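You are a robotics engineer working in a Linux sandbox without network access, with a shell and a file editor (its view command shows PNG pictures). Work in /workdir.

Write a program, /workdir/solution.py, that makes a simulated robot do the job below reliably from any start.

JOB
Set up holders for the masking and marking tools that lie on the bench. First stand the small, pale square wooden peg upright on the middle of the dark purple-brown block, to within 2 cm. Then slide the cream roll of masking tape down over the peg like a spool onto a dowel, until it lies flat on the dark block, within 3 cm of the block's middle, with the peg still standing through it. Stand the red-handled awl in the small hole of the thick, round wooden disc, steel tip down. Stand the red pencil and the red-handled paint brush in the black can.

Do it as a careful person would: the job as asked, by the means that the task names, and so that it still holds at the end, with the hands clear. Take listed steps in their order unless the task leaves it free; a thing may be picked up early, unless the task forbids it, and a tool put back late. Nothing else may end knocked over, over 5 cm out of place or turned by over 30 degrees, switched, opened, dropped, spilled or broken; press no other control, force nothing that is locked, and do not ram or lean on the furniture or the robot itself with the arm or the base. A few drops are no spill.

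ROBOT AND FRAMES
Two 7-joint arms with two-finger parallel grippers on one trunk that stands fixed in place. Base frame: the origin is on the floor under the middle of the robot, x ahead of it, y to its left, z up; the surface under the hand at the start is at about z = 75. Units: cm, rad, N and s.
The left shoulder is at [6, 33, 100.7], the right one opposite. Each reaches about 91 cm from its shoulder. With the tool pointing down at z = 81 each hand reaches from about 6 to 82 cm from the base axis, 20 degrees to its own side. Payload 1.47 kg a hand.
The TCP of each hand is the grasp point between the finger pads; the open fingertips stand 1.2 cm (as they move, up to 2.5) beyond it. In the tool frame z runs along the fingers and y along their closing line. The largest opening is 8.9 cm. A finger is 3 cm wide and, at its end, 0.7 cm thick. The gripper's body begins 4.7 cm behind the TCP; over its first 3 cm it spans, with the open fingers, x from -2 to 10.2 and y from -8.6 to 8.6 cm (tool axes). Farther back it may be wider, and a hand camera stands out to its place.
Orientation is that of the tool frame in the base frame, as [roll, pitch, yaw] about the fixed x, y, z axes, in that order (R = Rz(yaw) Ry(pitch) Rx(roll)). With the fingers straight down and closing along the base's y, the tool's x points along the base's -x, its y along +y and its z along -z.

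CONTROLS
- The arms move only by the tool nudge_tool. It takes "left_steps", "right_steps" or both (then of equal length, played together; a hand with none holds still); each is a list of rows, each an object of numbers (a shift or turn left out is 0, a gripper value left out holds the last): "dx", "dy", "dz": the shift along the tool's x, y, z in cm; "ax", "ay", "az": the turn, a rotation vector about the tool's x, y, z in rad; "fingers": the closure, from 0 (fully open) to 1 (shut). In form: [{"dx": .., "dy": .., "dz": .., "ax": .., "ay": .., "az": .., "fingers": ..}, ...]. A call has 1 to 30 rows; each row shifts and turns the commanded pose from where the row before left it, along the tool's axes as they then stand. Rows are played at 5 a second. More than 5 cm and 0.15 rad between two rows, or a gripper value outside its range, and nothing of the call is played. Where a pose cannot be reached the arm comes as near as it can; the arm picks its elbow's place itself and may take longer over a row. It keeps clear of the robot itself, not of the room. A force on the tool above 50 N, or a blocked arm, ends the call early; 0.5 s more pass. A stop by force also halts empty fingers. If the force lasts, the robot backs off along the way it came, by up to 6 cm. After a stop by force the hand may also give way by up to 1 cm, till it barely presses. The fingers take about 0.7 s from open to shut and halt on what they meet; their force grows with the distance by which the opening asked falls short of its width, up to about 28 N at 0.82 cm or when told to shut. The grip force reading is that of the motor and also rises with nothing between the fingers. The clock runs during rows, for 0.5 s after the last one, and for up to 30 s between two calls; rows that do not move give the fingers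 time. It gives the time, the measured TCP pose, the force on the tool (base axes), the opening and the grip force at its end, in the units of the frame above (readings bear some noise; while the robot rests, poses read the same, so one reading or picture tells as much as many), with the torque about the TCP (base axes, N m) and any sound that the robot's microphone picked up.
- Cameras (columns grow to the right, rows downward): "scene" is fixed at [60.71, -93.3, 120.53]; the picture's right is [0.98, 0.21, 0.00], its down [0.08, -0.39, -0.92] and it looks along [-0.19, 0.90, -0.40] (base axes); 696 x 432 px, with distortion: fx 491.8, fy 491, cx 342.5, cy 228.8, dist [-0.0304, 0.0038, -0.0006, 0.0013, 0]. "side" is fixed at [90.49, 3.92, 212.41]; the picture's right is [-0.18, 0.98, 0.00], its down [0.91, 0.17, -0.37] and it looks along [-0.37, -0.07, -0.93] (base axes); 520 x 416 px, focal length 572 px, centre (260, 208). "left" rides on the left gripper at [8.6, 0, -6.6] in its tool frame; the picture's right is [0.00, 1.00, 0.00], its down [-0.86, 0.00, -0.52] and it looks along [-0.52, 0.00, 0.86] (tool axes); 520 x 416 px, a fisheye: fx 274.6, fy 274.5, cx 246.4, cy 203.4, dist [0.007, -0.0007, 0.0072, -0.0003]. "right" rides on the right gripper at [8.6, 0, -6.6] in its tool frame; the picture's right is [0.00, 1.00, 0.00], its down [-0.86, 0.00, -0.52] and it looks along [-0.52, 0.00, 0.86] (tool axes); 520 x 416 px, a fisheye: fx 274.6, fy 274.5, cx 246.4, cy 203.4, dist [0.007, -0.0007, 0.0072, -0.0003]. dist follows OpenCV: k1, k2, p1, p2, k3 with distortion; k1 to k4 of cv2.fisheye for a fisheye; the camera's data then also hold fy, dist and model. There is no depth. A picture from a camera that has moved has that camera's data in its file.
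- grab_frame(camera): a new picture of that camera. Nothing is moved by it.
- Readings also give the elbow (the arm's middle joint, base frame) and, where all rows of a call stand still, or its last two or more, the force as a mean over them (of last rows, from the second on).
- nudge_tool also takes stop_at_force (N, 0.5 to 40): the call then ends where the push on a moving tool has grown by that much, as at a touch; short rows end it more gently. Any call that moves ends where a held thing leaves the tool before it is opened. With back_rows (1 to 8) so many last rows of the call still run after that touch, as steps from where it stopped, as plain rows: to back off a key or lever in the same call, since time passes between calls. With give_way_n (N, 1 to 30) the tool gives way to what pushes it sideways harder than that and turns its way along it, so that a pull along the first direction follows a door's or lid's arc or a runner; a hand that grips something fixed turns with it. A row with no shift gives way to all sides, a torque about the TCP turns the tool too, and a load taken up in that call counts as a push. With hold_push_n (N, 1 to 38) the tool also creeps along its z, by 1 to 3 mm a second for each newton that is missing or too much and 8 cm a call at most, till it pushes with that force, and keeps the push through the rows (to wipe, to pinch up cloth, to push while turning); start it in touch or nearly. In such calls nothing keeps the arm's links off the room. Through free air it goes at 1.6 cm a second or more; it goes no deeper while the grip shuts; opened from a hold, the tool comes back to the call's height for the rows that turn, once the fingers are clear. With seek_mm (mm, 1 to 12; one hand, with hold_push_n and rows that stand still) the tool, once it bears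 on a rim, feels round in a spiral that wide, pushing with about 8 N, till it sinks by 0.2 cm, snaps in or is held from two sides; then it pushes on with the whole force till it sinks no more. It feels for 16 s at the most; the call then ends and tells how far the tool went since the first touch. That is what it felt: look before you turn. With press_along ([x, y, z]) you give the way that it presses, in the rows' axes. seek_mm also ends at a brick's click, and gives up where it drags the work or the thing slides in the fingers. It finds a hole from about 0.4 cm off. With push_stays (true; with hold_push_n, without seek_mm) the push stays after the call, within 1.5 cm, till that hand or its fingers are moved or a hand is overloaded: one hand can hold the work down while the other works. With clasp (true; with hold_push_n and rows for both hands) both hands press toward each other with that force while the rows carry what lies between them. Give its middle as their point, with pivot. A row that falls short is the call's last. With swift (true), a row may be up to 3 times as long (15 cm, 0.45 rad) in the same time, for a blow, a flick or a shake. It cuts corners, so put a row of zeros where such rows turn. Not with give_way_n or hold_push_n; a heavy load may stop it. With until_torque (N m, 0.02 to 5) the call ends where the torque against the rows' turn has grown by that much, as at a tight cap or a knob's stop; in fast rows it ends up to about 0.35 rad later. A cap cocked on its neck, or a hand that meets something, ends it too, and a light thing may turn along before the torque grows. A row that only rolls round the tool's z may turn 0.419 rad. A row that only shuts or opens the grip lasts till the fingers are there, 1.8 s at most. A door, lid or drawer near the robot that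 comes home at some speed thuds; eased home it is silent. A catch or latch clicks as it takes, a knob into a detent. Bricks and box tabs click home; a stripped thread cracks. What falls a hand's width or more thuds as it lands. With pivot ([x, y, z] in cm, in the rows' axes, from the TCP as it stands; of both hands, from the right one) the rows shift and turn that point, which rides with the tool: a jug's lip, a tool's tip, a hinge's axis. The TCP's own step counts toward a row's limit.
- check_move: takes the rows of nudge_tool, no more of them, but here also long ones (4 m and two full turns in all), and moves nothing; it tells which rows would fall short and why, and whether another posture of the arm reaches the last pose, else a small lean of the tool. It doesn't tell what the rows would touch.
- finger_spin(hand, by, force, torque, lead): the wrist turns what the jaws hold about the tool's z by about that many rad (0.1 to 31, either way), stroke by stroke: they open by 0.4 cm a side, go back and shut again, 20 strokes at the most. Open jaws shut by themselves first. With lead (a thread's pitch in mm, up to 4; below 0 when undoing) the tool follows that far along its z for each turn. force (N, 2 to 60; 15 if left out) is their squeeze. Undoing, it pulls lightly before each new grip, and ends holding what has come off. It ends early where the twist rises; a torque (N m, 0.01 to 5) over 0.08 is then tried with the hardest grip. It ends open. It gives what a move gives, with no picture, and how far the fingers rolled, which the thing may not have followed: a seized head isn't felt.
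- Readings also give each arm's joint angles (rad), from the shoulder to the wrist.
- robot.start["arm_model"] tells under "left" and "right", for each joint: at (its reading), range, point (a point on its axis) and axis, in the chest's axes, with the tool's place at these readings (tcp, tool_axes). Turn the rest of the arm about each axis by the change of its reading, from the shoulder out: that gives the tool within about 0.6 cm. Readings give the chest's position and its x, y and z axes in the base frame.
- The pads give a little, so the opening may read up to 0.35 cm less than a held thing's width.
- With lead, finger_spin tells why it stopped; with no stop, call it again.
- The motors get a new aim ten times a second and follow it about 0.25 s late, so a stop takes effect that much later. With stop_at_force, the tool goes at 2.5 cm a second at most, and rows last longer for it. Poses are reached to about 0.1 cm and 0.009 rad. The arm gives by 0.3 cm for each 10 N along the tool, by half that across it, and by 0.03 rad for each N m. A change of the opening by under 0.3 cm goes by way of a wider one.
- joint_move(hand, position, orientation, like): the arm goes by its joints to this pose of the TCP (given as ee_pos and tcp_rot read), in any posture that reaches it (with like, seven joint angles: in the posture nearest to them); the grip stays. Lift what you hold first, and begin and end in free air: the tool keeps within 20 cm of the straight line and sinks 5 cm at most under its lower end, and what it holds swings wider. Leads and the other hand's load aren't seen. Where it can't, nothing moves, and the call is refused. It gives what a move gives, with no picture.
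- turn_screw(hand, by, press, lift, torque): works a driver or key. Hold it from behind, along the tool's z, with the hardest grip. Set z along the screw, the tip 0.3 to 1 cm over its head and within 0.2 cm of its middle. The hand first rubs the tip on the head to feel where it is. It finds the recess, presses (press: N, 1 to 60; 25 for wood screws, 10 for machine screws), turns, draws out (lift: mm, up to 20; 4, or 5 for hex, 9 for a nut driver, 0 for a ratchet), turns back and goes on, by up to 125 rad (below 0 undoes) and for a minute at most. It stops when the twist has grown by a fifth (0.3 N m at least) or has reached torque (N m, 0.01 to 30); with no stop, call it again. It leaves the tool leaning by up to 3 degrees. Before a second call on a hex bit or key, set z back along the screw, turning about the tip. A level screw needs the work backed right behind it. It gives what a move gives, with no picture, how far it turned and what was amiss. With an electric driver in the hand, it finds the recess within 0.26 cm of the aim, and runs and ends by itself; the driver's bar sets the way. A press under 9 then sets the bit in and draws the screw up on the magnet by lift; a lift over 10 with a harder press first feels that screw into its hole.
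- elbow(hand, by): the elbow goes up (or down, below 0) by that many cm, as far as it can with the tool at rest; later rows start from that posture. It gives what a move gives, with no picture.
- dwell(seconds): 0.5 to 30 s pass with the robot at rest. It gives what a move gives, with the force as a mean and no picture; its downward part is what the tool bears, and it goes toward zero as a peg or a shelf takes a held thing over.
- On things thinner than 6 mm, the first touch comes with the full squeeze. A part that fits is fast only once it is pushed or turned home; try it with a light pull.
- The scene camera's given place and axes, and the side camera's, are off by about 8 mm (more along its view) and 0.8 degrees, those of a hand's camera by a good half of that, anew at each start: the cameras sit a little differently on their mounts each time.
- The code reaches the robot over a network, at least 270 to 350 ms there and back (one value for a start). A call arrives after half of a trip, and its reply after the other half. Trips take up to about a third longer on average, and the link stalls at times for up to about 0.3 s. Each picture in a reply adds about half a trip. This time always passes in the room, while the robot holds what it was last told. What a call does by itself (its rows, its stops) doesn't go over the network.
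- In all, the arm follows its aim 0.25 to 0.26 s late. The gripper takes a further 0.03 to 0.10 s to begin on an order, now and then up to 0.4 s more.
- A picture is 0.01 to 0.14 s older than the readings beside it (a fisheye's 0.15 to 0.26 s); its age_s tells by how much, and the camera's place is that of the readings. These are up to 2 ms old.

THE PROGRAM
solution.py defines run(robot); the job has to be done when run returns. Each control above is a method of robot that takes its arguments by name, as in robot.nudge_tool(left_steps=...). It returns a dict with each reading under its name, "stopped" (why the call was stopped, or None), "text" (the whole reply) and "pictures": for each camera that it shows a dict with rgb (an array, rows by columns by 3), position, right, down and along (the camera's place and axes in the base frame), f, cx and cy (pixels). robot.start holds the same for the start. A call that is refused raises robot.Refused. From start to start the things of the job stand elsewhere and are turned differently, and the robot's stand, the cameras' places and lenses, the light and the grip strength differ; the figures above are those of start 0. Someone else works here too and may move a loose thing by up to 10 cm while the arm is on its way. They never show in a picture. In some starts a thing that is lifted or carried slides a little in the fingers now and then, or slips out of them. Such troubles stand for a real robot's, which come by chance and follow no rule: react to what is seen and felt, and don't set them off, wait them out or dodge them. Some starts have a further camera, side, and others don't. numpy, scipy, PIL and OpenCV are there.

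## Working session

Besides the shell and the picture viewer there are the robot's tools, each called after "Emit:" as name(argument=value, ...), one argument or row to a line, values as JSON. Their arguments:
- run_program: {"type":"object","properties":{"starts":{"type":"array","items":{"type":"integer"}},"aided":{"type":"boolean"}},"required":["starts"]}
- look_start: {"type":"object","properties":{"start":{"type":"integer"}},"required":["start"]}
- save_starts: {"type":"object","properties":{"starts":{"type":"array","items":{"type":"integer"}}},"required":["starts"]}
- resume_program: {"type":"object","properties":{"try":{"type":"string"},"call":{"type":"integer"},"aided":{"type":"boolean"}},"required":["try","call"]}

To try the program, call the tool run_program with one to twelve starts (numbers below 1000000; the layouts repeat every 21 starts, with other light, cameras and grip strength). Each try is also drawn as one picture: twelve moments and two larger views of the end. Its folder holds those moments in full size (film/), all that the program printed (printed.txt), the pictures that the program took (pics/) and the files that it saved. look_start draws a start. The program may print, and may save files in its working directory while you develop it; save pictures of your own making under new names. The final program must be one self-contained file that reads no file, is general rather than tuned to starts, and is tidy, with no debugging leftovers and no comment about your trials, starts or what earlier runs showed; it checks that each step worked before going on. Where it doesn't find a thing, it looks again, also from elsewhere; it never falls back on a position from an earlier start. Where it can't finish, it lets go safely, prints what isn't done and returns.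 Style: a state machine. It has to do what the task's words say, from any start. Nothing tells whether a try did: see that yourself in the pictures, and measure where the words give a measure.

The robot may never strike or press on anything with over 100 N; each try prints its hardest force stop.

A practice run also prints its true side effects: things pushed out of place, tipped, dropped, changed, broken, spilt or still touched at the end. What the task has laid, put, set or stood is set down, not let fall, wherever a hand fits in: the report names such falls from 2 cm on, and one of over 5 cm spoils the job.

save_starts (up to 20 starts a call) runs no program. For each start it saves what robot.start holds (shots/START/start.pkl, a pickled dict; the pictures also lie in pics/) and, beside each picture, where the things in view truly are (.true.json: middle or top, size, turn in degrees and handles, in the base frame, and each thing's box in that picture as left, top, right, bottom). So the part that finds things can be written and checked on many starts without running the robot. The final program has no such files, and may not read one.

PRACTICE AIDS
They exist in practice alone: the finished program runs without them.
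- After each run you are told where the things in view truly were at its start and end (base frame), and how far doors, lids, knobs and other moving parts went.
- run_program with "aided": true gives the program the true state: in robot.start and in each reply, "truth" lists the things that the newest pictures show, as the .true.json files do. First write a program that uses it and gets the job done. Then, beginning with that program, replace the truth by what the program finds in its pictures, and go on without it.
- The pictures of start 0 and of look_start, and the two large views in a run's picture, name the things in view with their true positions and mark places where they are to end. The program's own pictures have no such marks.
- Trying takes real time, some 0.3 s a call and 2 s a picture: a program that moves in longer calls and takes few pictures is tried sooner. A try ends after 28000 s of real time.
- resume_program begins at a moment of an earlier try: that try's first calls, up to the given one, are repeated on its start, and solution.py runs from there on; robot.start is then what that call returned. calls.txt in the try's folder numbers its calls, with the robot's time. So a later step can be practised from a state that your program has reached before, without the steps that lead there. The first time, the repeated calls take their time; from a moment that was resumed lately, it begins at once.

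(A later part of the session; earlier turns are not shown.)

```bash
cd /workdir; ls dev dev/parts runs | head -100; cat dev/build.sh; cat dev/parts/10_head.py
```

```text
dev:
__pycache__
build.sh
cam.py
ex.py
kin.py
mont.py
parts
showlog.py
summ.py
t_cal.py
t_stereo.py
vis0.py

dev/parts:
10_head.py
20_shapes.py
30_body.py

runs:
003_start0
004_start0
005_start1
006_start0
006_start10
006_start13
006_start14
006_start15
006_start16
006_start18
006_start2
006_start20
006_start4
006_start5
006_start8
007_start7
008_start0
009_start100
009_start101
009_start103
009_start104
009_start105
009_start107
009_start109
009_start110
009_start114
009_start119
009_start120
009_start121
#!/bin/bash
cd /workdir/dev; python3 - <<'P'
import glob
open('sol.py','w').write('\n\n\n'.join(open(f).read().strip('\n') for f in sorted(glob.glob('parts/*.py')))+'\n')
P
"""Set up holders for the masking and marking tools on the bench.

The hand cameras survey the bench, calibrate themselves on its grain and map the clutter. Each
thing is then tracked by fitting a model of its outline and colours to the pictures. A state
machine (class Job) takes the steps in turn: plan, approach, grasp, carry, align, lower, release
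and check, with states to find a thing again and to give up safely.

Units are cm, N and s; angles are in rad unless they are called degrees. Poses are 4 x 4 matrices.
"""

from dataclasses import dataclass
from enum import Enum, auto
from functools import lru_cache
from itertools import combinations, product

import cv2
import numpy as np
from numpy.linalg import inv, norm
from scipy import ndimage
from scipy.sparse.csgraph import dijkstra
from scipy.spatial.distance import cdist
from scipy.spatial.transform import Rotation

BENCH = 75.0
AREA = ((16.0, 96.0), (-76.0, 68.0))
FULL_OPENING = 8.88
X, Y, Z = np.eye(3)


class Setback(Exception):
    """A move or a measurement did not go as planned."""


# ------------------------------------------------------------------------------------ geometry

def frame(position=(0, 0, 0), rotation=np.eye(3)):
    pose = np.eye(4)
    pose[:3, :3], pose[:3, 3] = rotation, position
    return pose


def shift(x=0.0, y=0.0, z=0.0):
    return frame((x, y, z))


def turn(axis, degrees):
    return frame(rotation=Rotation.from_rotvec(axis * np.radians(degrees)).as_matrix())


def raised(pose, height):
    return shift(z=height) @ pose


def nudged(pose, change, basis):
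    """The pose shifted and turned by six numbers (or rows of six) given in the frame basis."""
    step = np.tile(np.eye(4), change.shape[:-1] + (1, 1))
    step[..., :3, :3] = Rotation.from_rotvec(change[..., 3:]).as_matrix()
    step[..., :3, 3] = change[..., :3]
    return basis @ step @ inv(basis) @ pose


def placed(pose, points):
    return points @ np.swapaxes(pose[..., :3, :3], -1, -2) + pose[..., None, :3, 3]


def local(pose, points):
    return (points - pose[:3, 3]) @ pose[:3, :3]


def unit(vectors):
    return vectors / (norm(vectors, axis=-1, keepdims=True) + 1e-9)


def angle_between(a, b):
    return Rotation.from_matrix(a[:3, :3].T @ b[:3, :3]).magnitude()


def distance_between(a, b):
    return norm(a[:3, 3] - b[:3, 3])


def line_of_poses(a, b, stride, swing=0.12):
    """Poses along the straight way from a to b, without a."""
    twist = Rotation.from_matrix(a[:3, :3].T @ b[:3, :3]).as_rotvec()
    count = int(max(distance_between(a, b) / stride, norm(twist) / swing)) + 1
    return [frame(a[:3, 3] + (b[:3, 3] - a[:3, 3]) * t,
                  a[:3, :3] @ Rotation.from_rotvec(twist * t).as_matrix())
            for t in np.arange(1, count + 1) / count]


def spaced(low, high, step):
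    return np.linspace(low, high, int(np.ceil(abs(high - low) / step)) + 1)


def plane_grid(z, step, area=AREA):
    x, y = np.meshgrid(np.arange(*area[0], step), np.arange(*area[1], step), indexing="ij")
    return np.stack([x, y, np.full_like(x, z)], -1)


def ring(radius, z, count):
    angle = np.arange(count) * 2 * np.pi / count
    return np.stack([radius * np.cos(angle), radius * np.sin(angle), np.full(count, z)], -1)


def slab_distance(excess):
    """Signed distance to an intersection of slabs, from how far each one is exceeded."""
    return norm(np.maximum(excess, 0), axis=-1) + np.minimum(excess.max(-1), 0)
```

```bash
cd /workdir; cat dev/parts/20_shapes.py; cat dev/parts/30_body.py
```

```text
# -------------------------------------------------------------------------------------- shapes
#
# Every shape has, in its own frame:
#   cloud            points on its surface
#   distance(p)      signed distance of points to it
#   outline(eye)     points and tangents of its edges, and which of them the eye sees
#   spots, colours   points on it and the names of the colours expected there

class Box:
    def __init__(self, size, colour):
        self.half = np.array(size) / 2
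        points, tangents, faces = [], [], []
        for axis, a, b in product(range(3), (-1, 1), (-1, 1)):
            along, first, second = np.roll(np.eye(3), -axis, 0) * [[1], [a], [b]]
            for t in np.linspace(-0.85, 0.85, 9):
                points.append((first + second + t * along) * self.half)
                tangents.append(along)
                faces.append((first, second))
        self.points, self.tangents, self.faces = map(np.array, (points, tangents, faces))
        lattice = np.array(list(product(*(spaced(-1, 1, 0.9 / h) for h in self.half))))
        self.cloud = lattice[np.abs(lattice).max(1) == 1] * self.half
        lattice = np.array(list(product((-1, -0.6, 0, 0.6, 1), repeat=3)))
        lattice = lattice[(np.abs(lattice) == 1).sum(1) == 1]
        self.spots, self.normals = lattice * self.half, np.trunc(lattice)
        self.colours = np.full(len(self.spots), colour)

    def distance(self, points):
        return slab_distance(np.abs(points) - self.half)

    def outline(self, eye):
        sight = unit(eye[..., None, :] - self.points)
        seen = ((sight[..., None, :] * self.faces).sum(-1) > 0.08).any(-1)
        return self.points + 0 * sight, self.tangents + 0 * sight, seen


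class Tube:
    """An upright cylinder with a bore, which a floor may close."""

    def __init__(self, radius, bore, height, floor, colour, spot_radii):
        self.radius, self.bore, self.top, self.floor = radius, bore, height / 2, floor
        self.cloud = np.vstack([ring(r, z, 32) for r in (radius, bore)
                                for z in spaced(-self.top, self.top, 1.3)])
        self.spots = np.vstack([ring(r, self.top, 12) for r in spot_radii])
        self.normals = np.tile(Z, (len(self.spots), 1))
        self.colours = np.full(len(self.spots), colour)
        rims = [ring(radius, self.top, 48), ring(radius, -self.top, 24)]
        if not floor:
            rims.append(ring(bore, self.top, 32))
        self.points = np.vstack(rims)

    def distance(self, points):
        r, z = np.hypot(points[..., 0], points[..., 1]), points[..., 2]
        solid = slab_distance(np.stack([r - self.radius, np.abs(z) - self.top], -1))
        bottom = self.floor - self.top if self.floor else -np.inf
        return np.maximum(solid, -slab_distance(np.stack([r - self.bore, bottom - z], -1)))

    def outline(self, eye):
        sight = unit(eye[..., None, :] - self.points)
        outward = unit(self.points * (1, 1, 0))
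        seen = (self.points[:, 2] * sight[..., 2] > 0) | ((sight * outward).sum(-1) > 0.1)
        return self.points + 0 * sight, np.cross(Z, outward) + 0 * sight, seen


class Rod:
    """A slim thing along x. Its profile has rows of (place from the head, half width, half
    thickness); its bands have rows of (from, to, colour); marks are lines across it."""

    def __init__(self, profile, bands, marks):
        self.profile = np.array(profile, float)
        self.length = self.profile[-1, 0]
        self.profile[:, 0] -= self.length / 2
        self.x = spaced(0.4 - self.length / 2, self.length / 2 - 0.4, 0.45)
        self.marks = np.array(marks) - self.length / 2
        self.cloud = np.vstack([ring(1, 0, 6)[:, [2, 0, 1]] * self.section(x) + x * X
                                for x in spaced(-self.length / 2, self.length / 2, 0.8)])
        spots = [(x - self.length / 2, colour) for start, end, colour in bands
                 for x in spaced(start, end, 0.5)]
        self.spots = np.array([x * X for x, _ in spots])
        self.normals = None
        self.colours = np.array([colour for _, colour in spots])

    def section(self, x):
        """Half sizes across the rod at x, as a vector (0, y, z)."""
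        return np.stack([0 * x] + [np.interp(x, *self.profile[:, [0, i]].T) for i in (1, 2)], -1)

    def distance(self, points):
        half = self.section(points[..., 0])[..., 1:]
        round_off = half.min(-1, keepdims=True)
        across = slab_distance(np.abs(points[..., 1:]) - half + round_off) - round_off[..., 0]
        return slab_distance(np.stack([np.abs(points[..., 0]) - self.length / 2, across], -1))

    def outline(self, eye):
        side = unit(np.cross(X, eye))[..., None, :]
        front = unit(eye * (0, 1, 1))[..., None, :]

        def surface(x, towards):
            return x[:, None] * X + unit(towards * self.section(x)) * self.section(x)

        points = [surface(self.x, side), surface(self.x, -side)]
        tangents = [unit(surface(self.x + 0.2, s) - surface(self.x - 0.2, s))
                    for s in (side, -side)]
        for offset in (-0.4, 0, 0.4):
            middle = self.marks[:, None] * X
            points.append(middle + offset * (surface(self.marks, side) - middle)
                          + 0.5 * (surface(self.marks, front) - middle))
            tangents.append(side + 0 * middle)
        points, tangents = np.concatenate(points, -2), np.concatenate(tangents, -2)
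        return points, tangents, np.ones(points.shape[:-1], bool)


@dataclass(eq=False)
class Thing:
    name: str
    shape: object
    pose: np.ndarray = None
    seen_from: float = np.inf

    @property
    def position(self):
        return self.pose[:3, 3]

    @property
    def cloud(self):
        return placed(self.pose, self.shape.cloud)

    def distance(self, points):
        return self.shape.distance(local(self.pose, points))


def things_of_the_job():
    return [
        Thing("can", Tube(4.8, 4.4, 12.0, 0.4, "black", (1.5, 3.5))),
        Thing("block", Box((11.0, 8.5, 4.5), "purple")),
        Thing("disc", Tube(5.05, 0.28, 4.6, 1.0, "cream", (1.5, 3.0, 4.3))),
        Thing("tape", Tube(5.52, 3.78, 2.5, 0.0, "cream", (4.5, 5.0))),
        Thing("peg", Box((3.8, 4.1, 7.8), "pine")),
        Thing("brush", Rod([(0, 0.3, 0.2), (0.5, 0.8, 0.4), (1.5, 1.08, 0.5), (2.8, 1.15, 0.55),
                            (4.5, 0.95, 0.5), (6.0, 0.75, 0.5), (7.0, 0.9, 0.5), (8.5, 1.5, 0.55),
                            (10.0, 1.8, 0.6), (12.8, 1.85, 0.6), (13.0, 2.0, 0.6),
                            (17.6, 2.05, 0.55)],
                           [(1.2, 9.3, "red"), (10.6, 12.4, "plain"), (13.5, 17.0, "grey")],
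                           (0.0, 10.0, 13.0, 17.6))),
        Thing("pencil", Rod([(0, 0.38, 0.38), (15.8, 0.38, 0.38), (17.2, 0.05, 0.05)],
                            [(1.3, 1.9, "plain"), (2.8, 15.3, "red"), (16.3, 16.8, "plain")],
                            (0.0, 2.3, 15.8))),
        Thing("awl", Rod([(0, 0.5, 0.5), (6.6, 0.5, 0.5), (6.8, 0.17, 0.17), (13.0, 0.15, 0.15),
                          (15.0, 0.03, 0.03)],
                         [(0.4, 6.2, "red"), (7.5, 12.5, "plain")], (0.0, 6.7))),
    ]
# ---------------------------------------------------------------------------- the robot's body

CAMERA = frame((8.6, 0, -6.6), np.array([[0, 1, 0], [-0.855, 0, -0.519], [-0.519, 0, 0.855]]).T)
POINTING_DOWN = turn(Y, 180)


def knuckle_angle(opening):
    return np.arcsin((opening / 2 - 0.9) / 5.5)


def fingertip(opening):
    """How far the fingertips stand beyond the TCP."""
    return 5.5 * np.cos(knuckle_angle(opening)) - 3.0


def hand_parts(opening):
    """The hand as prisms: (x range, polygon in y and z, room to spare for it), in tool axes."""
    pad, tip, a = opening / 2, fingertip(opening), knuckle_angle(opening)
    elbow = (3.5 + 2.7 * np.cos(a) + 4.85 * np.sin(a), -9.1 - 2.7 * np.sin(a) + 4.85 * np.cos(a))
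    finger = [
        ((-1.5, 1.5), [(pad, tip), (pad + 0.7, tip), (pad + 0.7, tip - 1.1), (pad, tip - 1.1)], 0),
        ((-1.5, 1.5), [(pad, tip - 1.1), (pad + 1.3, tip - 1.1), (pad + 1.3, tip - 3.8),
                       (pad, tip - 3.8)], 0),
        ((-1.5, 1.5), [(pad + 1.3, tip - 3.8), (pad + 1.8, tip - 4.6), (2.7, -7.6), (1.3, -7.6),
                       (pad, tip - 3.8)], 0),
        ((-0.75, 0.75), [(pad + 1.4, tip - 4.0), elbow, (3.5, -9.1)], 0.1)]
    blocks = [((-2.2, 3.1), 5.2, -4.7, -7.0, 0.3), ((-2.7, 3.4), 5.2, -7.0, -10.0, 0.4),
              ((-3.7, 3.7), 5.0, -10.0, -14.0, 0.6), ((-3.9, 3.9), 5.4, -14.0, -18.0, 0.8),
              ((-5.5, -2.0), 1.9, -8.4, -12.6, 0.6), ((3.0, 8.0), 0.6, -9.0, -13.0, 0.6),
              ((7.2, 11.2), 1.5, -6.6, -10.2, 0.8)]
    return ([(span, np.array(polygon) * (side, 1), spare)
             for span, polygon, spare in finger for side in (1, -1)]
            + [(span, np.array([(-y, front), (y, front), (y, back), (-y, back)]), spare)
               for span, y, front, back, spare in blocks])


def prism_points(span, polygon, step):
    corners = zip(polygon, np.roll(polygon, 1, 0))
    edge = np.vstack([a + (b - a) * spaced(0, 1, step / norm(b - a))[:-1, None] for a, b in corners])
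    return np.array([(x, *point) for x in spaced(*span, step) for point in edge])


@lru_cache(maxsize=None)
def hand_cloud(opening, step):
    """Points on the hand, and the room that each is to keep."""
    parts = [(prism_points(span, polygon, step * (2 if spare > 0.2 else 1)), spare)
             for span, polygon, spare in hand_parts(opening)]
    return (np.vstack([points for points, _ in parts]),
            np.concatenate([np.full(len(points), spare) for points, spare in parts]))


class Arm:
    """Kinematics of one arm; its methods work on many postures at once."""

    RADII = np.array([7, 7, 7.5, 7, 7, 8, 6, 5.5, 5.5, 5.5, 5.2, 5.2, 4.6, 4.6])
    UPPER, LOWER, WRIST = slice(0, 5), slice(5, None), slice(9, None)

    def __init__(self, side, start):
        model = start["arm_model"][side]
        chest = frame(start["chest position"], np.array(start["chest axes"]).T)
        self.side, self.sign = side, 1 if side == "left" else -1
        self.zero = np.array(model["at"])
        self.low, self.high = np.array(model["range"]).T
        self.pivots = placed(chest, np.array(model["point"]))
        self.axes = unit(np.array(model["axis"]) @ chest[:3, :3].T)
        self.tool = chest @ frame(model["tcp"], Rotation.from_matrix(
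            np.array(model["tool_axes"]).T).as_matrix())
        self.skews = np.array([np.cross(np.eye(3), axis) for axis in self.axes])

    def forward(self, joints):
        """Tool poses, and a point on and the direction of each joint's axis."""
        change = (joints - self.zero)[..., None, None]
        turns = (np.eye(3) + np.sin(change) * self.skews
                 + (1 - np.cos(change)) * (self.skews @ self.skews))
        pose = np.tile(np.eye(4), (len(joints), 1, 1))
        pivots, axes = np.empty((2, len(joints), 7, 3))
        for i in range(7):
            rotation = pose[:, :3, :3]
            pivots[:, i] = rotation @ self.pivots[i] + pose[:, :3, 3]
            axes[:, i] = rotation @ self.axes[i]
            rotation = rotation @ turns[:, i]
            pose[:, :3, :3], pose[:, :3, 3] = rotation, pivots[:, i] - rotation @ self.pivots[i]
        return pose @ self.tool, pivots, axes

    def spheres(self, joints):
        """Tool poses, and the middles of spheres (of RADII) that cover the links."""
        tool, pivots, axes = self.forward(joints)
        shoulder, elbow, wrist = pivots[:, 1], pivots[:, 3], pivots[:, 5]
        forearm = axes[:, 4] * ((elbow - wrist) * axes[:, 4]).sum(1, keepdims=True)
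        return tool, np.stack(
            [shoulder - 20 * Z, shoulder - 10 * Z]
            + [shoulder + (elbow - shoulder) * t for t in (0, 0.33, 0.67, 1)]
            + [wrist + forearm * t for t in (1, 0.75, 0.5, 0.25)]
            + [wrist + axes[:, 5] * t for t in (-4, 4)]
            + [tool[:, :3, 3] - tool[:, :3, 2] * t for t in (20, 25)], 1)

    def strain(self, joints):
        """A cost for awkward postures: joints near their ends and a swung-out elbow."""
        room = np.minimum(joints - self.low, self.high - joints)
        return (8 * (np.maximum(0.6 - room, 0) ** 2).sum(-1)
                + 0.5 * joints[..., 2] ** 2 + 0.08 * joints[..., 4] ** 2)

    def solve(self, goals, joints, rounds, relax=0):
        """Postures that reach the goals, starting from the given ones, and whether they do.
        In the first `relax` rounds the elbow also drifts towards less strain."""
        for done in range(rounds):
            tool, pivots, axes = self.forward(joints)
            twist = goals[:, :3, :3] @ np.swapaxes(tool[:, :3, :3], 1, 2)
            error = np.hstack([(goals - tool)[:, :3, 3] / 30,
                               Rotation.from_matrix(twist).as_rotvec()])[..., None]
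            columns = np.concatenate([np.cross(axes, tool[:, None, :3, 3] - pivots) / 30, axes], 2)
            jacobian = np.swapaxes(columns, 1, 2)
            drift = np.zeros(joints.shape + (1,))
            if done < relax:
                probes = joints[:, None] + 0.01 * np.eye(7)
                drift = 25 * (self.strain(joints)[:, None] - self.strain(probes))[..., None]
                drift = np.clip(drift, -0.3, 0.3)
            step = (drift + columns @ np.linalg.solve(jacobian @ columns + 1e-3 * np.eye(6),
                                                      error - jacobian @ drift))[..., 0]
            step /= np.maximum(1, np.abs(step).max(1, keepdims=True) / 0.5)
            joints = np.clip(joints + step, self.low + 0.15, self.high - 0.15)
        return joints, norm(error[..., 0], axis=1) < 4e-3

    def seeds(self, goals, joints):
        """For each goal, postures to start solving from: the present one and some plain ones."""
        wrist = goals[:, :3, 3] - 24.7 * goals[:, :3, 2] - self.pivots[0]
        plain = np.array([(0, 0, 0, 2.0, roll, bend, spin) for spin in (-2, 0, 2)
                          for roll, bend in ((0, 0.8), (1.4, 1.5), (-1.4, 1.5))])
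        seeds = np.tile(np.vstack([joints, plain]), (len(goals), 1, 1))
        seeds[:, 1:, 0] = np.arctan2(wrist[:, 1], wrist[:, 0])[:, None] * self.axes[0, 2]
        return seeds
```

```bash
cd /workdir; cat dev/vis0.py; cat dev/t_stereo.py; cat dev/ex.py; cat dev/cam.py; cat solution.py
```

```text
import numpy as np, cv2
from scipy.spatial.transform import Rotation as Rot
from scipy.optimize import least_squares
BENCH=75.0
class View:
    def __init__(s,pic,hand):
        s.hand=hand; s.rgb=np.asarray(pic['rgb']); s.f=np.array([pic['f'],pic['fy']]); s.c=np.array([pic['cx'],pic['cy']]); s.k=np.asarray(pic['dist'])
        s.p0=np.asarray(pic['position'],float); s.R0=Rot.from_matrix(np.column_stack([pic['right'],pic['down'],pic['along']])).as_matrix()
        s.correct(np.zeros(6))
    def correct(s,d):
        s.p=s.p0+s.R0@d[:3]; s.R=s.R0@Rot.from_rotvec(d[3:]).as_matrix()
    def project(s,P):
        X=(P-s.p)@s.R; r=np.hypot(X[...,0],X[...,1])+1e-9; th=np.arctan2(r,X[...,2]); t=th*th; k=s.k
        return s.c+s.f*X[...,:2]*(th*(1+t*(k[0]+t*(k[1]+t*(k[2]+t*k[3]))))/r)[...,None]
    def ortho(s,img,P):
        uv=s.project(P).astype(np.float32)
        return cv2.remap(img,uv[...,0],uv[...,1],cv2.INTER_LINEAR)
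def grid(z,res,xr=(15,90),yr=(-70,65)):
    x,y=np.meshgrid(np.arange(*xr,res),np.arange(*yr,res),indexing='ij')
    return np.stack([x,y,np.full_like(x,z)],-1)
def valid(v):
    m=np.zeros(v.rgb.shape[:2],np.uint8); cv2.circle(m,tuple(int(a) for a in v.c),300,1,-1)
    m[:3]=0; m[:,:3]=0; m[:,-3:]=0
    m[365:]=0; m[235:,:175]=0; m[235:,325:]=0
    return m
def calibrate(views,verbose=False):
    res=0.15; G=grid(BENCH,res)
    ims=[];ms=[]
    for v in views:
        v.correct(np.zeros(6))
        g=np.log(v.ortho(v.rgb.astype(np.float32).mean(2),G)+8)
        hp=cv2.GaussianBlur(g,(0,0),1.0)-cv2.GaussianBlur(g,(0,0),7)
        ims.append(np.clip(128+900*hp,0,255).astype(np.uint8))
        near=np.linalg.norm(G[...,:2]-v.p[:2],axis=-1)<45
        strong=cv2.dilate((np.abs(cv2.GaussianBlur(g,(0,0),3)-cv2.GaussianBlur(g,(0,0),12))>0.2).astype(np.uint8),np.ones((21,21),np.uint8))
        ms.append(cv2.erode(v.ortho(valid(v),G)*near.astype(np.uint8),np.ones((25,25),np.uint8))*(1-strong))
    M=[]
    for i,a in enumerate(views):
        for j,b in enumerate(views[:i]):
            m=ms[i]*ms[j]
            pts=cv2.goodFeaturesToTrack(ims[i],60,0.03,18,mask=m,blockSize=11)
            if pts is None: continue
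            kw=dict(winSize=(25,25),maxLevel=2)
            q,ok,_=cv2.calcOpticalFlowPyrLK(ims[i],ims[j],pts,None,**kw)
            keep=[]
            for p1,p2 in zip(pts[:,0],q[:,0]):
                if np.linalg.norm(p1-p2)*res<2.5 and cv2.matchTemplate(cv2.getRectSubPix(ims[i],(25,25),p1),cv2.getRectSubPix(ims[j],(25,25),p2),cv2.TM_CCOEFF_NORMED)[0,0]>0.8: keep.append((p1,p2))
            if len(keep)<3: continue
            keep=np.array(keep); P=G[0,0]+np.concatenate([keep[...,::-1]*res,np.zeros((len(keep),2,1))],-1)
            M.append((i,j,(P[:,0]-a.p)@a.R,(P[:,1]-b.p)@b.R))
    n=len(views)
    def resid(x):
        for k,v in enumerate(views): v.correct((x[:6] if v.hand=='left' else x[6:12])+x[12+6*k:18+6*k])
        out=[]
        for i,j,da,db in M:
            e=[]
            for v,d in ((views[i],da),(views[j],db)):
                d=d@v.R.T; e.append(v.p[:2]+d[:,:2]*((BENCH-v.p[2])/d[:,2])[:,None])
            out.append((e[0]-e[1]).ravel())
        return np.concatenate(out)
    sig=np.array(([.4]*3+[.008]*3)*2+([.02]*3+[.0006]*3)*n)
    x=np.zeros(len(sig))
    r=resid(x); J=np.stack([(resid(x+s*0.1*e)-r)/0.1 for s,e in zip(sig,np.eye(len(sig)))],1)
    for sc in (1,.5,.25,.12,.08,.06,.06,.06):
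        r=resid(x*sig); w=np.repeat(1/(1+(r.reshape(-1,2)**2).sum(1)/sc**2)**2,2)/(0.1**2)
        H=J.T@(J*w[:,None])+np.eye(len(x)); x=x-np.linalg.solve(H,J.T@(w*r)+x)
    r=resid(x*sig); x=x*sig
    if verbose: print(len(r)//2,'med',np.median(np.abs(r)).round(3),'sd',(np.sqrt(np.diag(np.linalg.inv(H)))*sig)[:6].round(4),'view',x[12:].reshape(-1,6).std(0).round(4))
    return x[:6],x[6:12],ims,ms
import sys,pickle,time; sys.path.insert(0,'/workdir/dev')
from vis0 import *
from scipy import ndimage as ndi
import os
def load(s):
    L=pickle.load(open(f'/workdir/runs/006_start{s}/log.pkl','rb'))['log']
    V=[View(l['pic'],l['cam']) for l in L]
    f=f'/tmp/cal{s}.pkl'
    if not os.path.exists(f): pickle.dump(calibrate(V)[:2],open(f,'wb'))
    a,b=pickle.load(open(f,'rb'))
    for v in V: v.correct(a if v.hand=='left' else b)
    T={t['name']:t for l in L for t in l['truth']}
    return V,T
def pair(a,b,res=0.2):
    B=b.p-a.p; L=np.linalg.norm(B[:2]); u=np.array([B[0],B[1],0])/L; w=np.array([-u[1],u[0],0])
    H=a.p[2]-BENCH; nd=int(np.ceil((L*22/(H-22)/res+4)/16))*16
    o=(a.p+b.p)/2; o[2]=BENCH
    G=o+np.arange(-50-nd*res,50,res)[None,:,None]*u+np.arange(-50,50,res)[:,None,None]*w
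    I=[];M=[]
    for v in (a,b):
        I.append(v.ortho(v.rgb,G)); M.append(v.ortho(valid(v),G))
    I=[np.clip(60*np.log(i.astype(np.float32)+10)-110,0,255).astype(np.uint8) for i in I]
    sg=cv2.StereoSGBM_create(-4,nd,5,P1=8*3*25//4,P2=32*3*25//2,disp12MaxDiff=1,uniquenessRatio=12,speckleWindowSize=80,speckleRange=1,preFilterCap=31,mode=cv2.STEREO_SGBM_MODE_SGBM)
    d=sg.compute(I[0],I[1]).astype(np.float32)/16
    r,c=np.nonzero((d>-4)&(M[0]>0)); dd=d[r,c]; k=M[1][r,np.clip(c-np.round(dd).astype(int),0,None)]>0
    r,c,dd=r[k],c[k],dd[k]*res
    t=dd/(L+dd)
    return G[r,c]+(a.p-G[r,c])*t[:,None]
if __name__=='__main__':
  out=[]
  for s in map(int,sys.argv[1:]):
    V,T=load(s); t=time.time(); maps=[]
    for i,a in enumerate(V):
        for b in V[:i]:
            if a.hand==b.hand and 8<np.linalg.norm(a.p-b.p)<21:
                P=pair(a,b); idx=np.floor((P-[10,-75,74.5])/[1,1,1]).astype(int)
                k=((idx>=0)&(idx<[90,145,26])).all(1); cnt=np.zeros((90,145,26),int); np.add.at(cnt,tuple(idx[k].T),1); maps.append(cnt>=4)
    maps=np.array(maps)
    votes=np.array([ndi.maximum_filter(m,3) for m in maps]).sum(0)
    occ=maps.any(0)&(votes>=2)
    h=np.where(occ.any(2),25-occ[...,::-1].argmax(2),-1)
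    print(s,len(maps),time.time()-t)
    im=cv2.applyColorMap(np.clip(h*14+20,0,255).astype(np.uint8),cv2.COLORMAP_TURBO); im[h<0]=0
    im=cv2.resize(im,None,fx=5,fy=5,interpolation=cv2.INTER_NEAREST)
    for n,t in T.items(): cv2.putText(im,'+'+n[:9],(int((t['centre'][1]+75)*5)-4,int((t['centre'][0]-10)*5)+3),0,.35,(255,255,255),1)
    out.append(im)
  from mont import mont
  mont(out,'/tmp/m.png',2)
import numpy as np, pickle, os
from scipy.spatial.transform import Rotation as Rot
CAMP=np.array([8.6,0,-6.6]); 
al=np.array([-0.519,0,0.8548]); dn=np.array([-0.8548,0,-0.519])
CAMR=np.column_stack([[0,1,0],dn,al])
def pose(r,h):
    return np.array(r[h+'_ee_pos']), Rot.from_euler('xyz',r[h+'_tcp_rot']).as_matrix()
def rows_to(p,R,p1,R1,step=4.0,astep=0.13):
    rv=Rot.from_matrix(R.T@R1).as_rotvec()
    n=max(1,int(np.ceil(max(np.linalg.norm(p1-p)/step,np.linalg.norm(rv)/astep))))
    rows=[];Rc=R
    for i in range(n):
        d=Rc.T@(p1-p)/n
        rows.append(dict(dx=d[0],dy=d[1],dz=d[2],ax=rv[0]/n,ay=rv[1]/n,az=rv[2]/n))
        Rc=Rc@Rot.from_rotvec(rv/n).as_matrix()
    return [{k:float(v) for k,v in r.items()} for r in rows]
def down(yaw=0,pitch=0):
    # yaw 0: tool x along -x ; pitch>0: fingers swing toward tool -x (camera side goes down)
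    return Rot.from_euler('z',yaw,degrees=True).as_matrix()@np.diag([-1.,1,-1])@Rot.from_euler('y',-pitch,degrees=True).as_matrix()
class Ex:
    def __init__(s,robot):
        s.robot=robot; s.r=robot.start; s.log=[]
    def go(s,h,p,R,**k):
        rows=rows_to(*pose(s.r,h),np.array(p,float),R)
        for i in range(0,len(rows),30):
            s.r=s.robot.nudge_tool(**{h+'_steps':rows[i:i+30]},**k)
        if s.r['stopped']: print('stopped',s.r['stopped'])
        e=np.linalg.norm(pose(s.r,h)[0]-p)
        if e>0.5: print('short',h,p,e,s.r['text'])
    def jm(s,h,p,R,like=None):
        k={} if like is None else dict(like=[float(v) for v in like])
        s.r=s.robot.joint_move(hand=h,position=[float(v) for v in p],orientation=[float(v) for v in Rot.from_matrix(R).as_euler('xyz')],**k)
    def grip(s,h,f):
        s.r=s.robot.nudge_tool(**{h+'_steps':[dict(fingers=f)]})
    def snap(s,c,tag=''):
        g=s.robot.grab_frame(camera=c)
        s.log.append(dict(tag=tag,cam=c,pic=g['pictures'][c],r={k:v for k,v in s.r.items() if k!='pictures'},truth=g.get('truth')))
    def save(s):
        pickle.dump(dict(log=s.log,start=s.robot.start),open('log.pkl','wb'))
from kin import Arm
class Ex2(Ex):
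    def __init__(s,robot):
        super().__init__(robot); s.arm={h:Arm(robot.start,h) for h in ('left','right')}
    def to(s,h,p,R):
        q0=np.array(s.r[h+'_joint angles']); q,ok=s.arm[h].solve(p,R,q0)
        if not ok: print('no ik',h,p); return False
        t=s.r['time']
        try: s.jm(h,p,R,q)
        except s.robot.Refused as x: print('refused',h,p,x); return False
        print(h,np.round(p,1),'dq',np.abs(q-q0).max().round(2),'t',round(s.r['time']-t,1),'qerr',np.round(np.array(s.r[h+'_joint angles'])-q,2),s.r['stopped'])
        return True
import numpy as np, cv2
def project(c,P):
    R=np.column_stack([c['right'],c['down'],c['along']])
    X=(P-c['position'])@R
    r=np.hypot(X[...,0],X[...,1])+1e-9
    if c.get('model')=='fisheye':
        th=np.arctan2(r,X[...,2]); k=c['dist']; t2=th*th
        s=th*(1+t2*(k[0]+t2*(k[1]+t2*(k[2]+t2*k[3]))))/r
    else:
        s=1/X[...,2]
        if 'dist' in c: t2=(r*s)**2; s=s*(1+t2*(c['dist'][0]+t2*c['dist'][1]))
    return np.stack([c['cx']+c['f']*s*X[...,0],c['cy']+c.get('fy',c['f'])*s*X[...,1]],-1)
def planeview(c,o,u,v,ur,vr,res,gamma=1,grid=True):
    a=np.arange(ur[0],ur[1],res); b=np.arange(vr[0],vr[1],res)
    P=o+a[None,:,None]*u+b[:,None,None]*v
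    uv=project(c,P).astype(np.float32)
    im=cv2.remap(c['rgb'][:,:,::-1].copy(),uv[...,0],uv[...,1],cv2.INTER_CUBIC)
    im=(255*(im/255.)**gamma).astype(np.uint8)
    if grid:
        ov=im.copy()
        for x in range(int(np.ceil(ur[0])),int(ur[1])+1):
            i=int(round((x-ur[0])/res)); cv2.line(ov,(i,0),(i,im.shape[0]),(0,0,255) if x%5==0 else (0,200,0),1)
        for y in range(int(np.ceil(vr[0])),int(vr[1])+1):
            i=int(round((y-vr[0])/res)); cv2.line(ov,(0,i),(im.shape[1],i),(0,0,255) if y%5==0 else (0,200,0),1)
        im=cv2.addWeighted(im,.65,ov,.35,0)
        for x in range(int(np.ceil(ur[0])),int(ur[1])+1):
            if x%5==0: cv2.putText(im,str(x),(int((x-ur[0])/res),im.shape[0]-4),0,.45,(255,0,0),1)
        for y in range(int(np.ceil(vr[0])),int(vr[1])+1):
            if y%5==0: cv2.putText(im,str(y),(0,int((y-vr[0])/res)),0,.45,(255,0,0),1)
    return im
import sys; sys.path.insert(0,'/workdir/dev')
from ex import *
import io,contextlib
def run(robot):
    e=Ex2(robot)
    e.r=robot.nudge_tool(left_steps=[dict(fingers=1.0)],right_steps=[dict(fingers=1.0)])
    with open('out.txt','w') as f, contextlib.redirect_stdout(f):
      for h,s,off in (('left',1,0),('right',-1,6)):
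        for x,y,yaw in [(37,7,0),(35,22,40),(39,37,80),(53,41,125),(66,34,160),(66,18,160),(52,14,120),(50,27,100)]:
            R=down(s*yaw,-23); p=np.array([x,s*(y+off),114])-R@CAMP
            e.to(h,p,R); e.snap(h,'survey')
    e.save()
```

```bash
cd /workdir; cat dev/showlog.py dev/mont.py; cat runs/009_start100/out.txt; python3 dev/showlog.py 009_start100 4 0.9 0 1 2 3 4 5 6 7 8 9 10 11 12 13 14 15
```

```text
import sys,pickle,cv2
sys.path.insert(0,'/workdir/dev')
from mont import mont
L=pickle.load(open(sys.argv[1]+'/log.pkl','rb'))['log']
idx=[int(a) for a in sys.argv[4:]] or range(len(L))
print([(i,l['tag']) for i,l in enumerate(L)])
mont([L[i]['pic']['rgb'][:,:,::-1] for i in idx],'/tmp/m.png',int(sys.argv[2]),float(sys.argv[3]),[f"{i} {L[i]['tag']}" for i in idx])
import sys,cv2,numpy as np
def mont(files,out,cols,scale=1.0,labels=None):
    ims=[cv2.imread(f) if isinstance(f,str) else f for f in files]
    h=max(i.shape[0] for i in ims); w=max(i.shape[1] for i in ims)
    rows=(len(ims)+cols-1)//cols
    M=np.zeros((rows*h,cols*w,3),np.uint8)
    for k,i in enumerate(ims):
        i=i.copy()
        lab=labels[k] if labels else (files[k][-28:] if isinstance(files[k],str) else str(k))
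        cv2.putText(i,lab,(3,14),0,0.5,(0,255,255),1)
        M[(k//cols)*h:(k//cols)*h+i.shape[0],(k%cols)*w:(k%cols)*w+i.shape[1]]=i
    if scale!=1: M=cv2.resize(M,None,fx=scale,fy=scale,interpolation=cv2.INTER_AREA if scale<1 else cv2.INTER_CUBIC)
    cv2.imwrite(out,M)
if __name__=='__main__':
    mont(sys.argv[4:],sys.argv[1],int(sys.argv[2]),float(sys.argv[3]))
left [ 42.3   7.  104.6] dq 0.43 t 1.6 qerr [-0.01  0.    0.02 -0.   -0.    0.    0.  ] None
left [ 39.1  25.4 104.6] dq 0.49 t 2.2 qerr [ 0.03 -0.   -0.02  0.   -0.   -0.    0.  ] None
left [ 39.9  42.3 104.6] dq 0.46 t 2.2 qerr [-0.02  0.    0.01 -0.    0.01  0.   -0.01] None
left [ 49.9  45.4 104.6] dq 0.7 t 2.5 qerr [-0.03  0.    0.03  0.    0.01  0.   -0.  ] None
left [ 61.   35.8 104.6] dq 0.97 t 2.8 qerr [-0.15  0.    0.15 -0.01  0.    0.01 -0.  ] None
left [ 61.   19.8 104.6] dq 0.48 t 2.1 qerr [-0.31  0.    0.31 -0.   -0.    0.01  0.  ] None
left [ 49.3  18.6 104.6] dq 0.84 t 2.6 qerr [-0. -0.  0.  0. -0. -0.  0.] None
left [ 49.1  32.3 104.6] dq 0.63 t 2.4 qerr [-0.01 -0.    0.01  0.    0.   -0.   -0.  ] None
right [ 42.3 -13.  104.6] dq 0.74 t 2.4 qerr [ 0.14  0.01 -0.15 -0.01  0.01  0.01 -0.02] None
right [ 39.1 -31.4 104.6] dq 0.5 t 3.0 qerr [-0.  0.  0.  0.  0. -0. -0.] None
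right [ 39.9 -48.3 104.6] dq 0.6 t 2.3 qerr [ 0.03  0.   -0.03 -0.    0.    0.    0.  ] None
right [ 49.9 -51.4 104.6] dq 0.71 t 2.5 qerr [ 0.03 -0.   -0.03  0.   -0.   -0.   -0.  ] None
right [ 61.  -41.8 104.6] dq 0.94 t 3.4 qerr [-0.12  0.    0.12 -0.   -0.    0.    0.  ] None
right [ 61.  -25.8 104.6] dq 0.44 t 2.1 qerr [-0.27 -0.    0.26  0.    0.01 -0.   -0.01] None
right [ 49.3 -24.6 104.6] dq 0.83 t 2.8 qerr [-0.01 -0.    0.01  0.    0.   -0.   -0.  ] None
right [ 49.1 -38.3 104.6] dq 0.65 t 3.2 qerr [ 0.02  0.   -0.01 -0.   -0.    0.    0.  ] NoneTraceback (most recent call last):
  File "/workdir/dev/showlog.py", line 4, in <module>
    L=pickle.load(open(sys.argv[1]+'/log.pkl','rb'))['log']
                  ~~~~^^^^^^^^^^^^^^^^^^^^^^^^^^^^^
FileNotFoundError: [Errno 2] No such file or directory: '009_start100/log.pkl'
```

View /tmp/m.png

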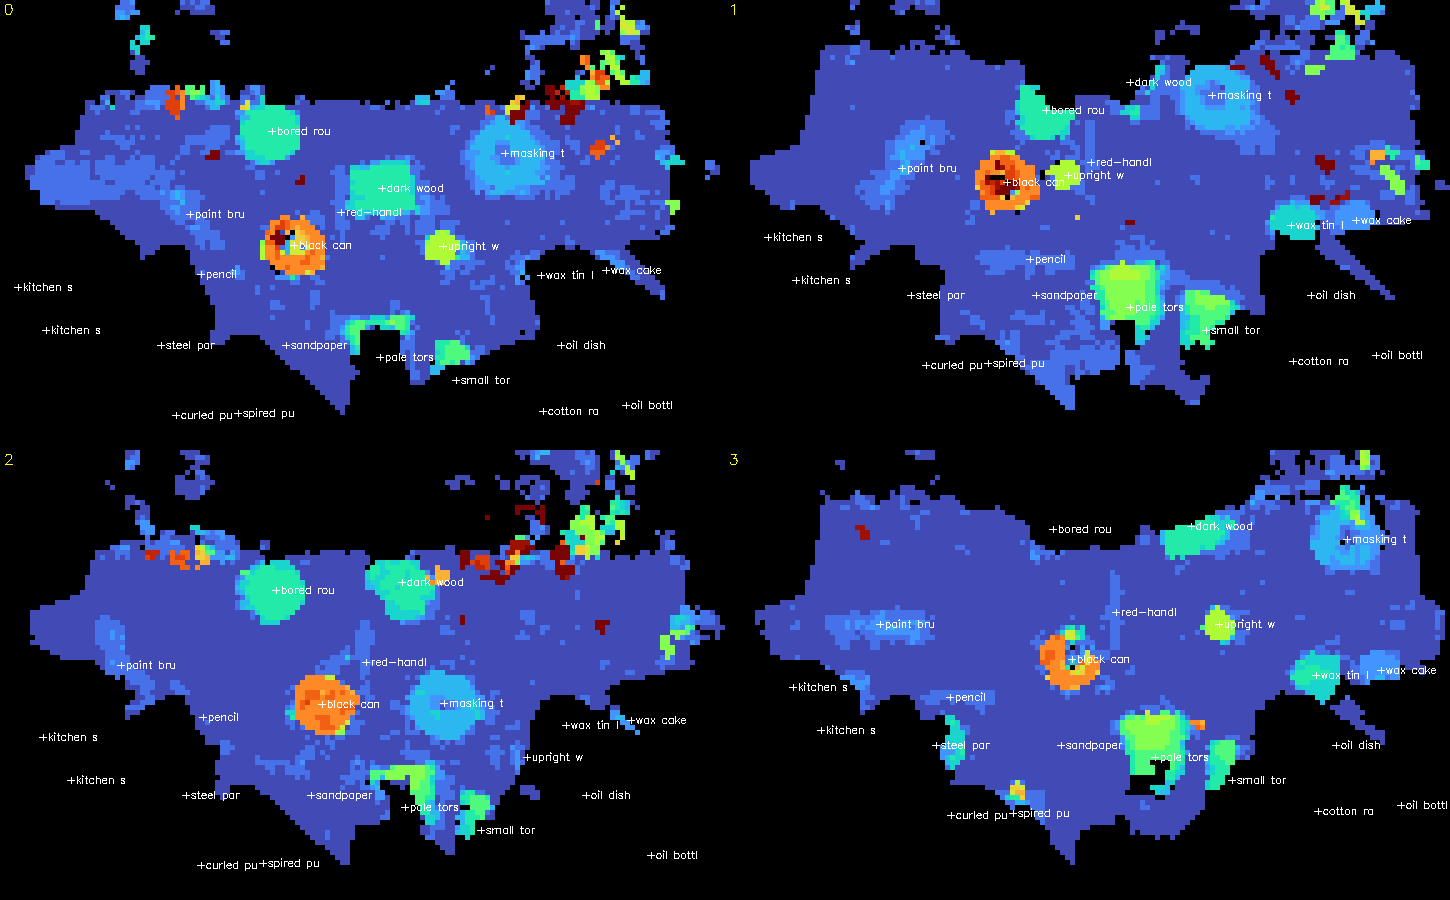

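```bash
cd /workdir; python3 dev/showlog.py runs/009_start100 4 0.9 >/dev/null
```

```text
(no output)
```

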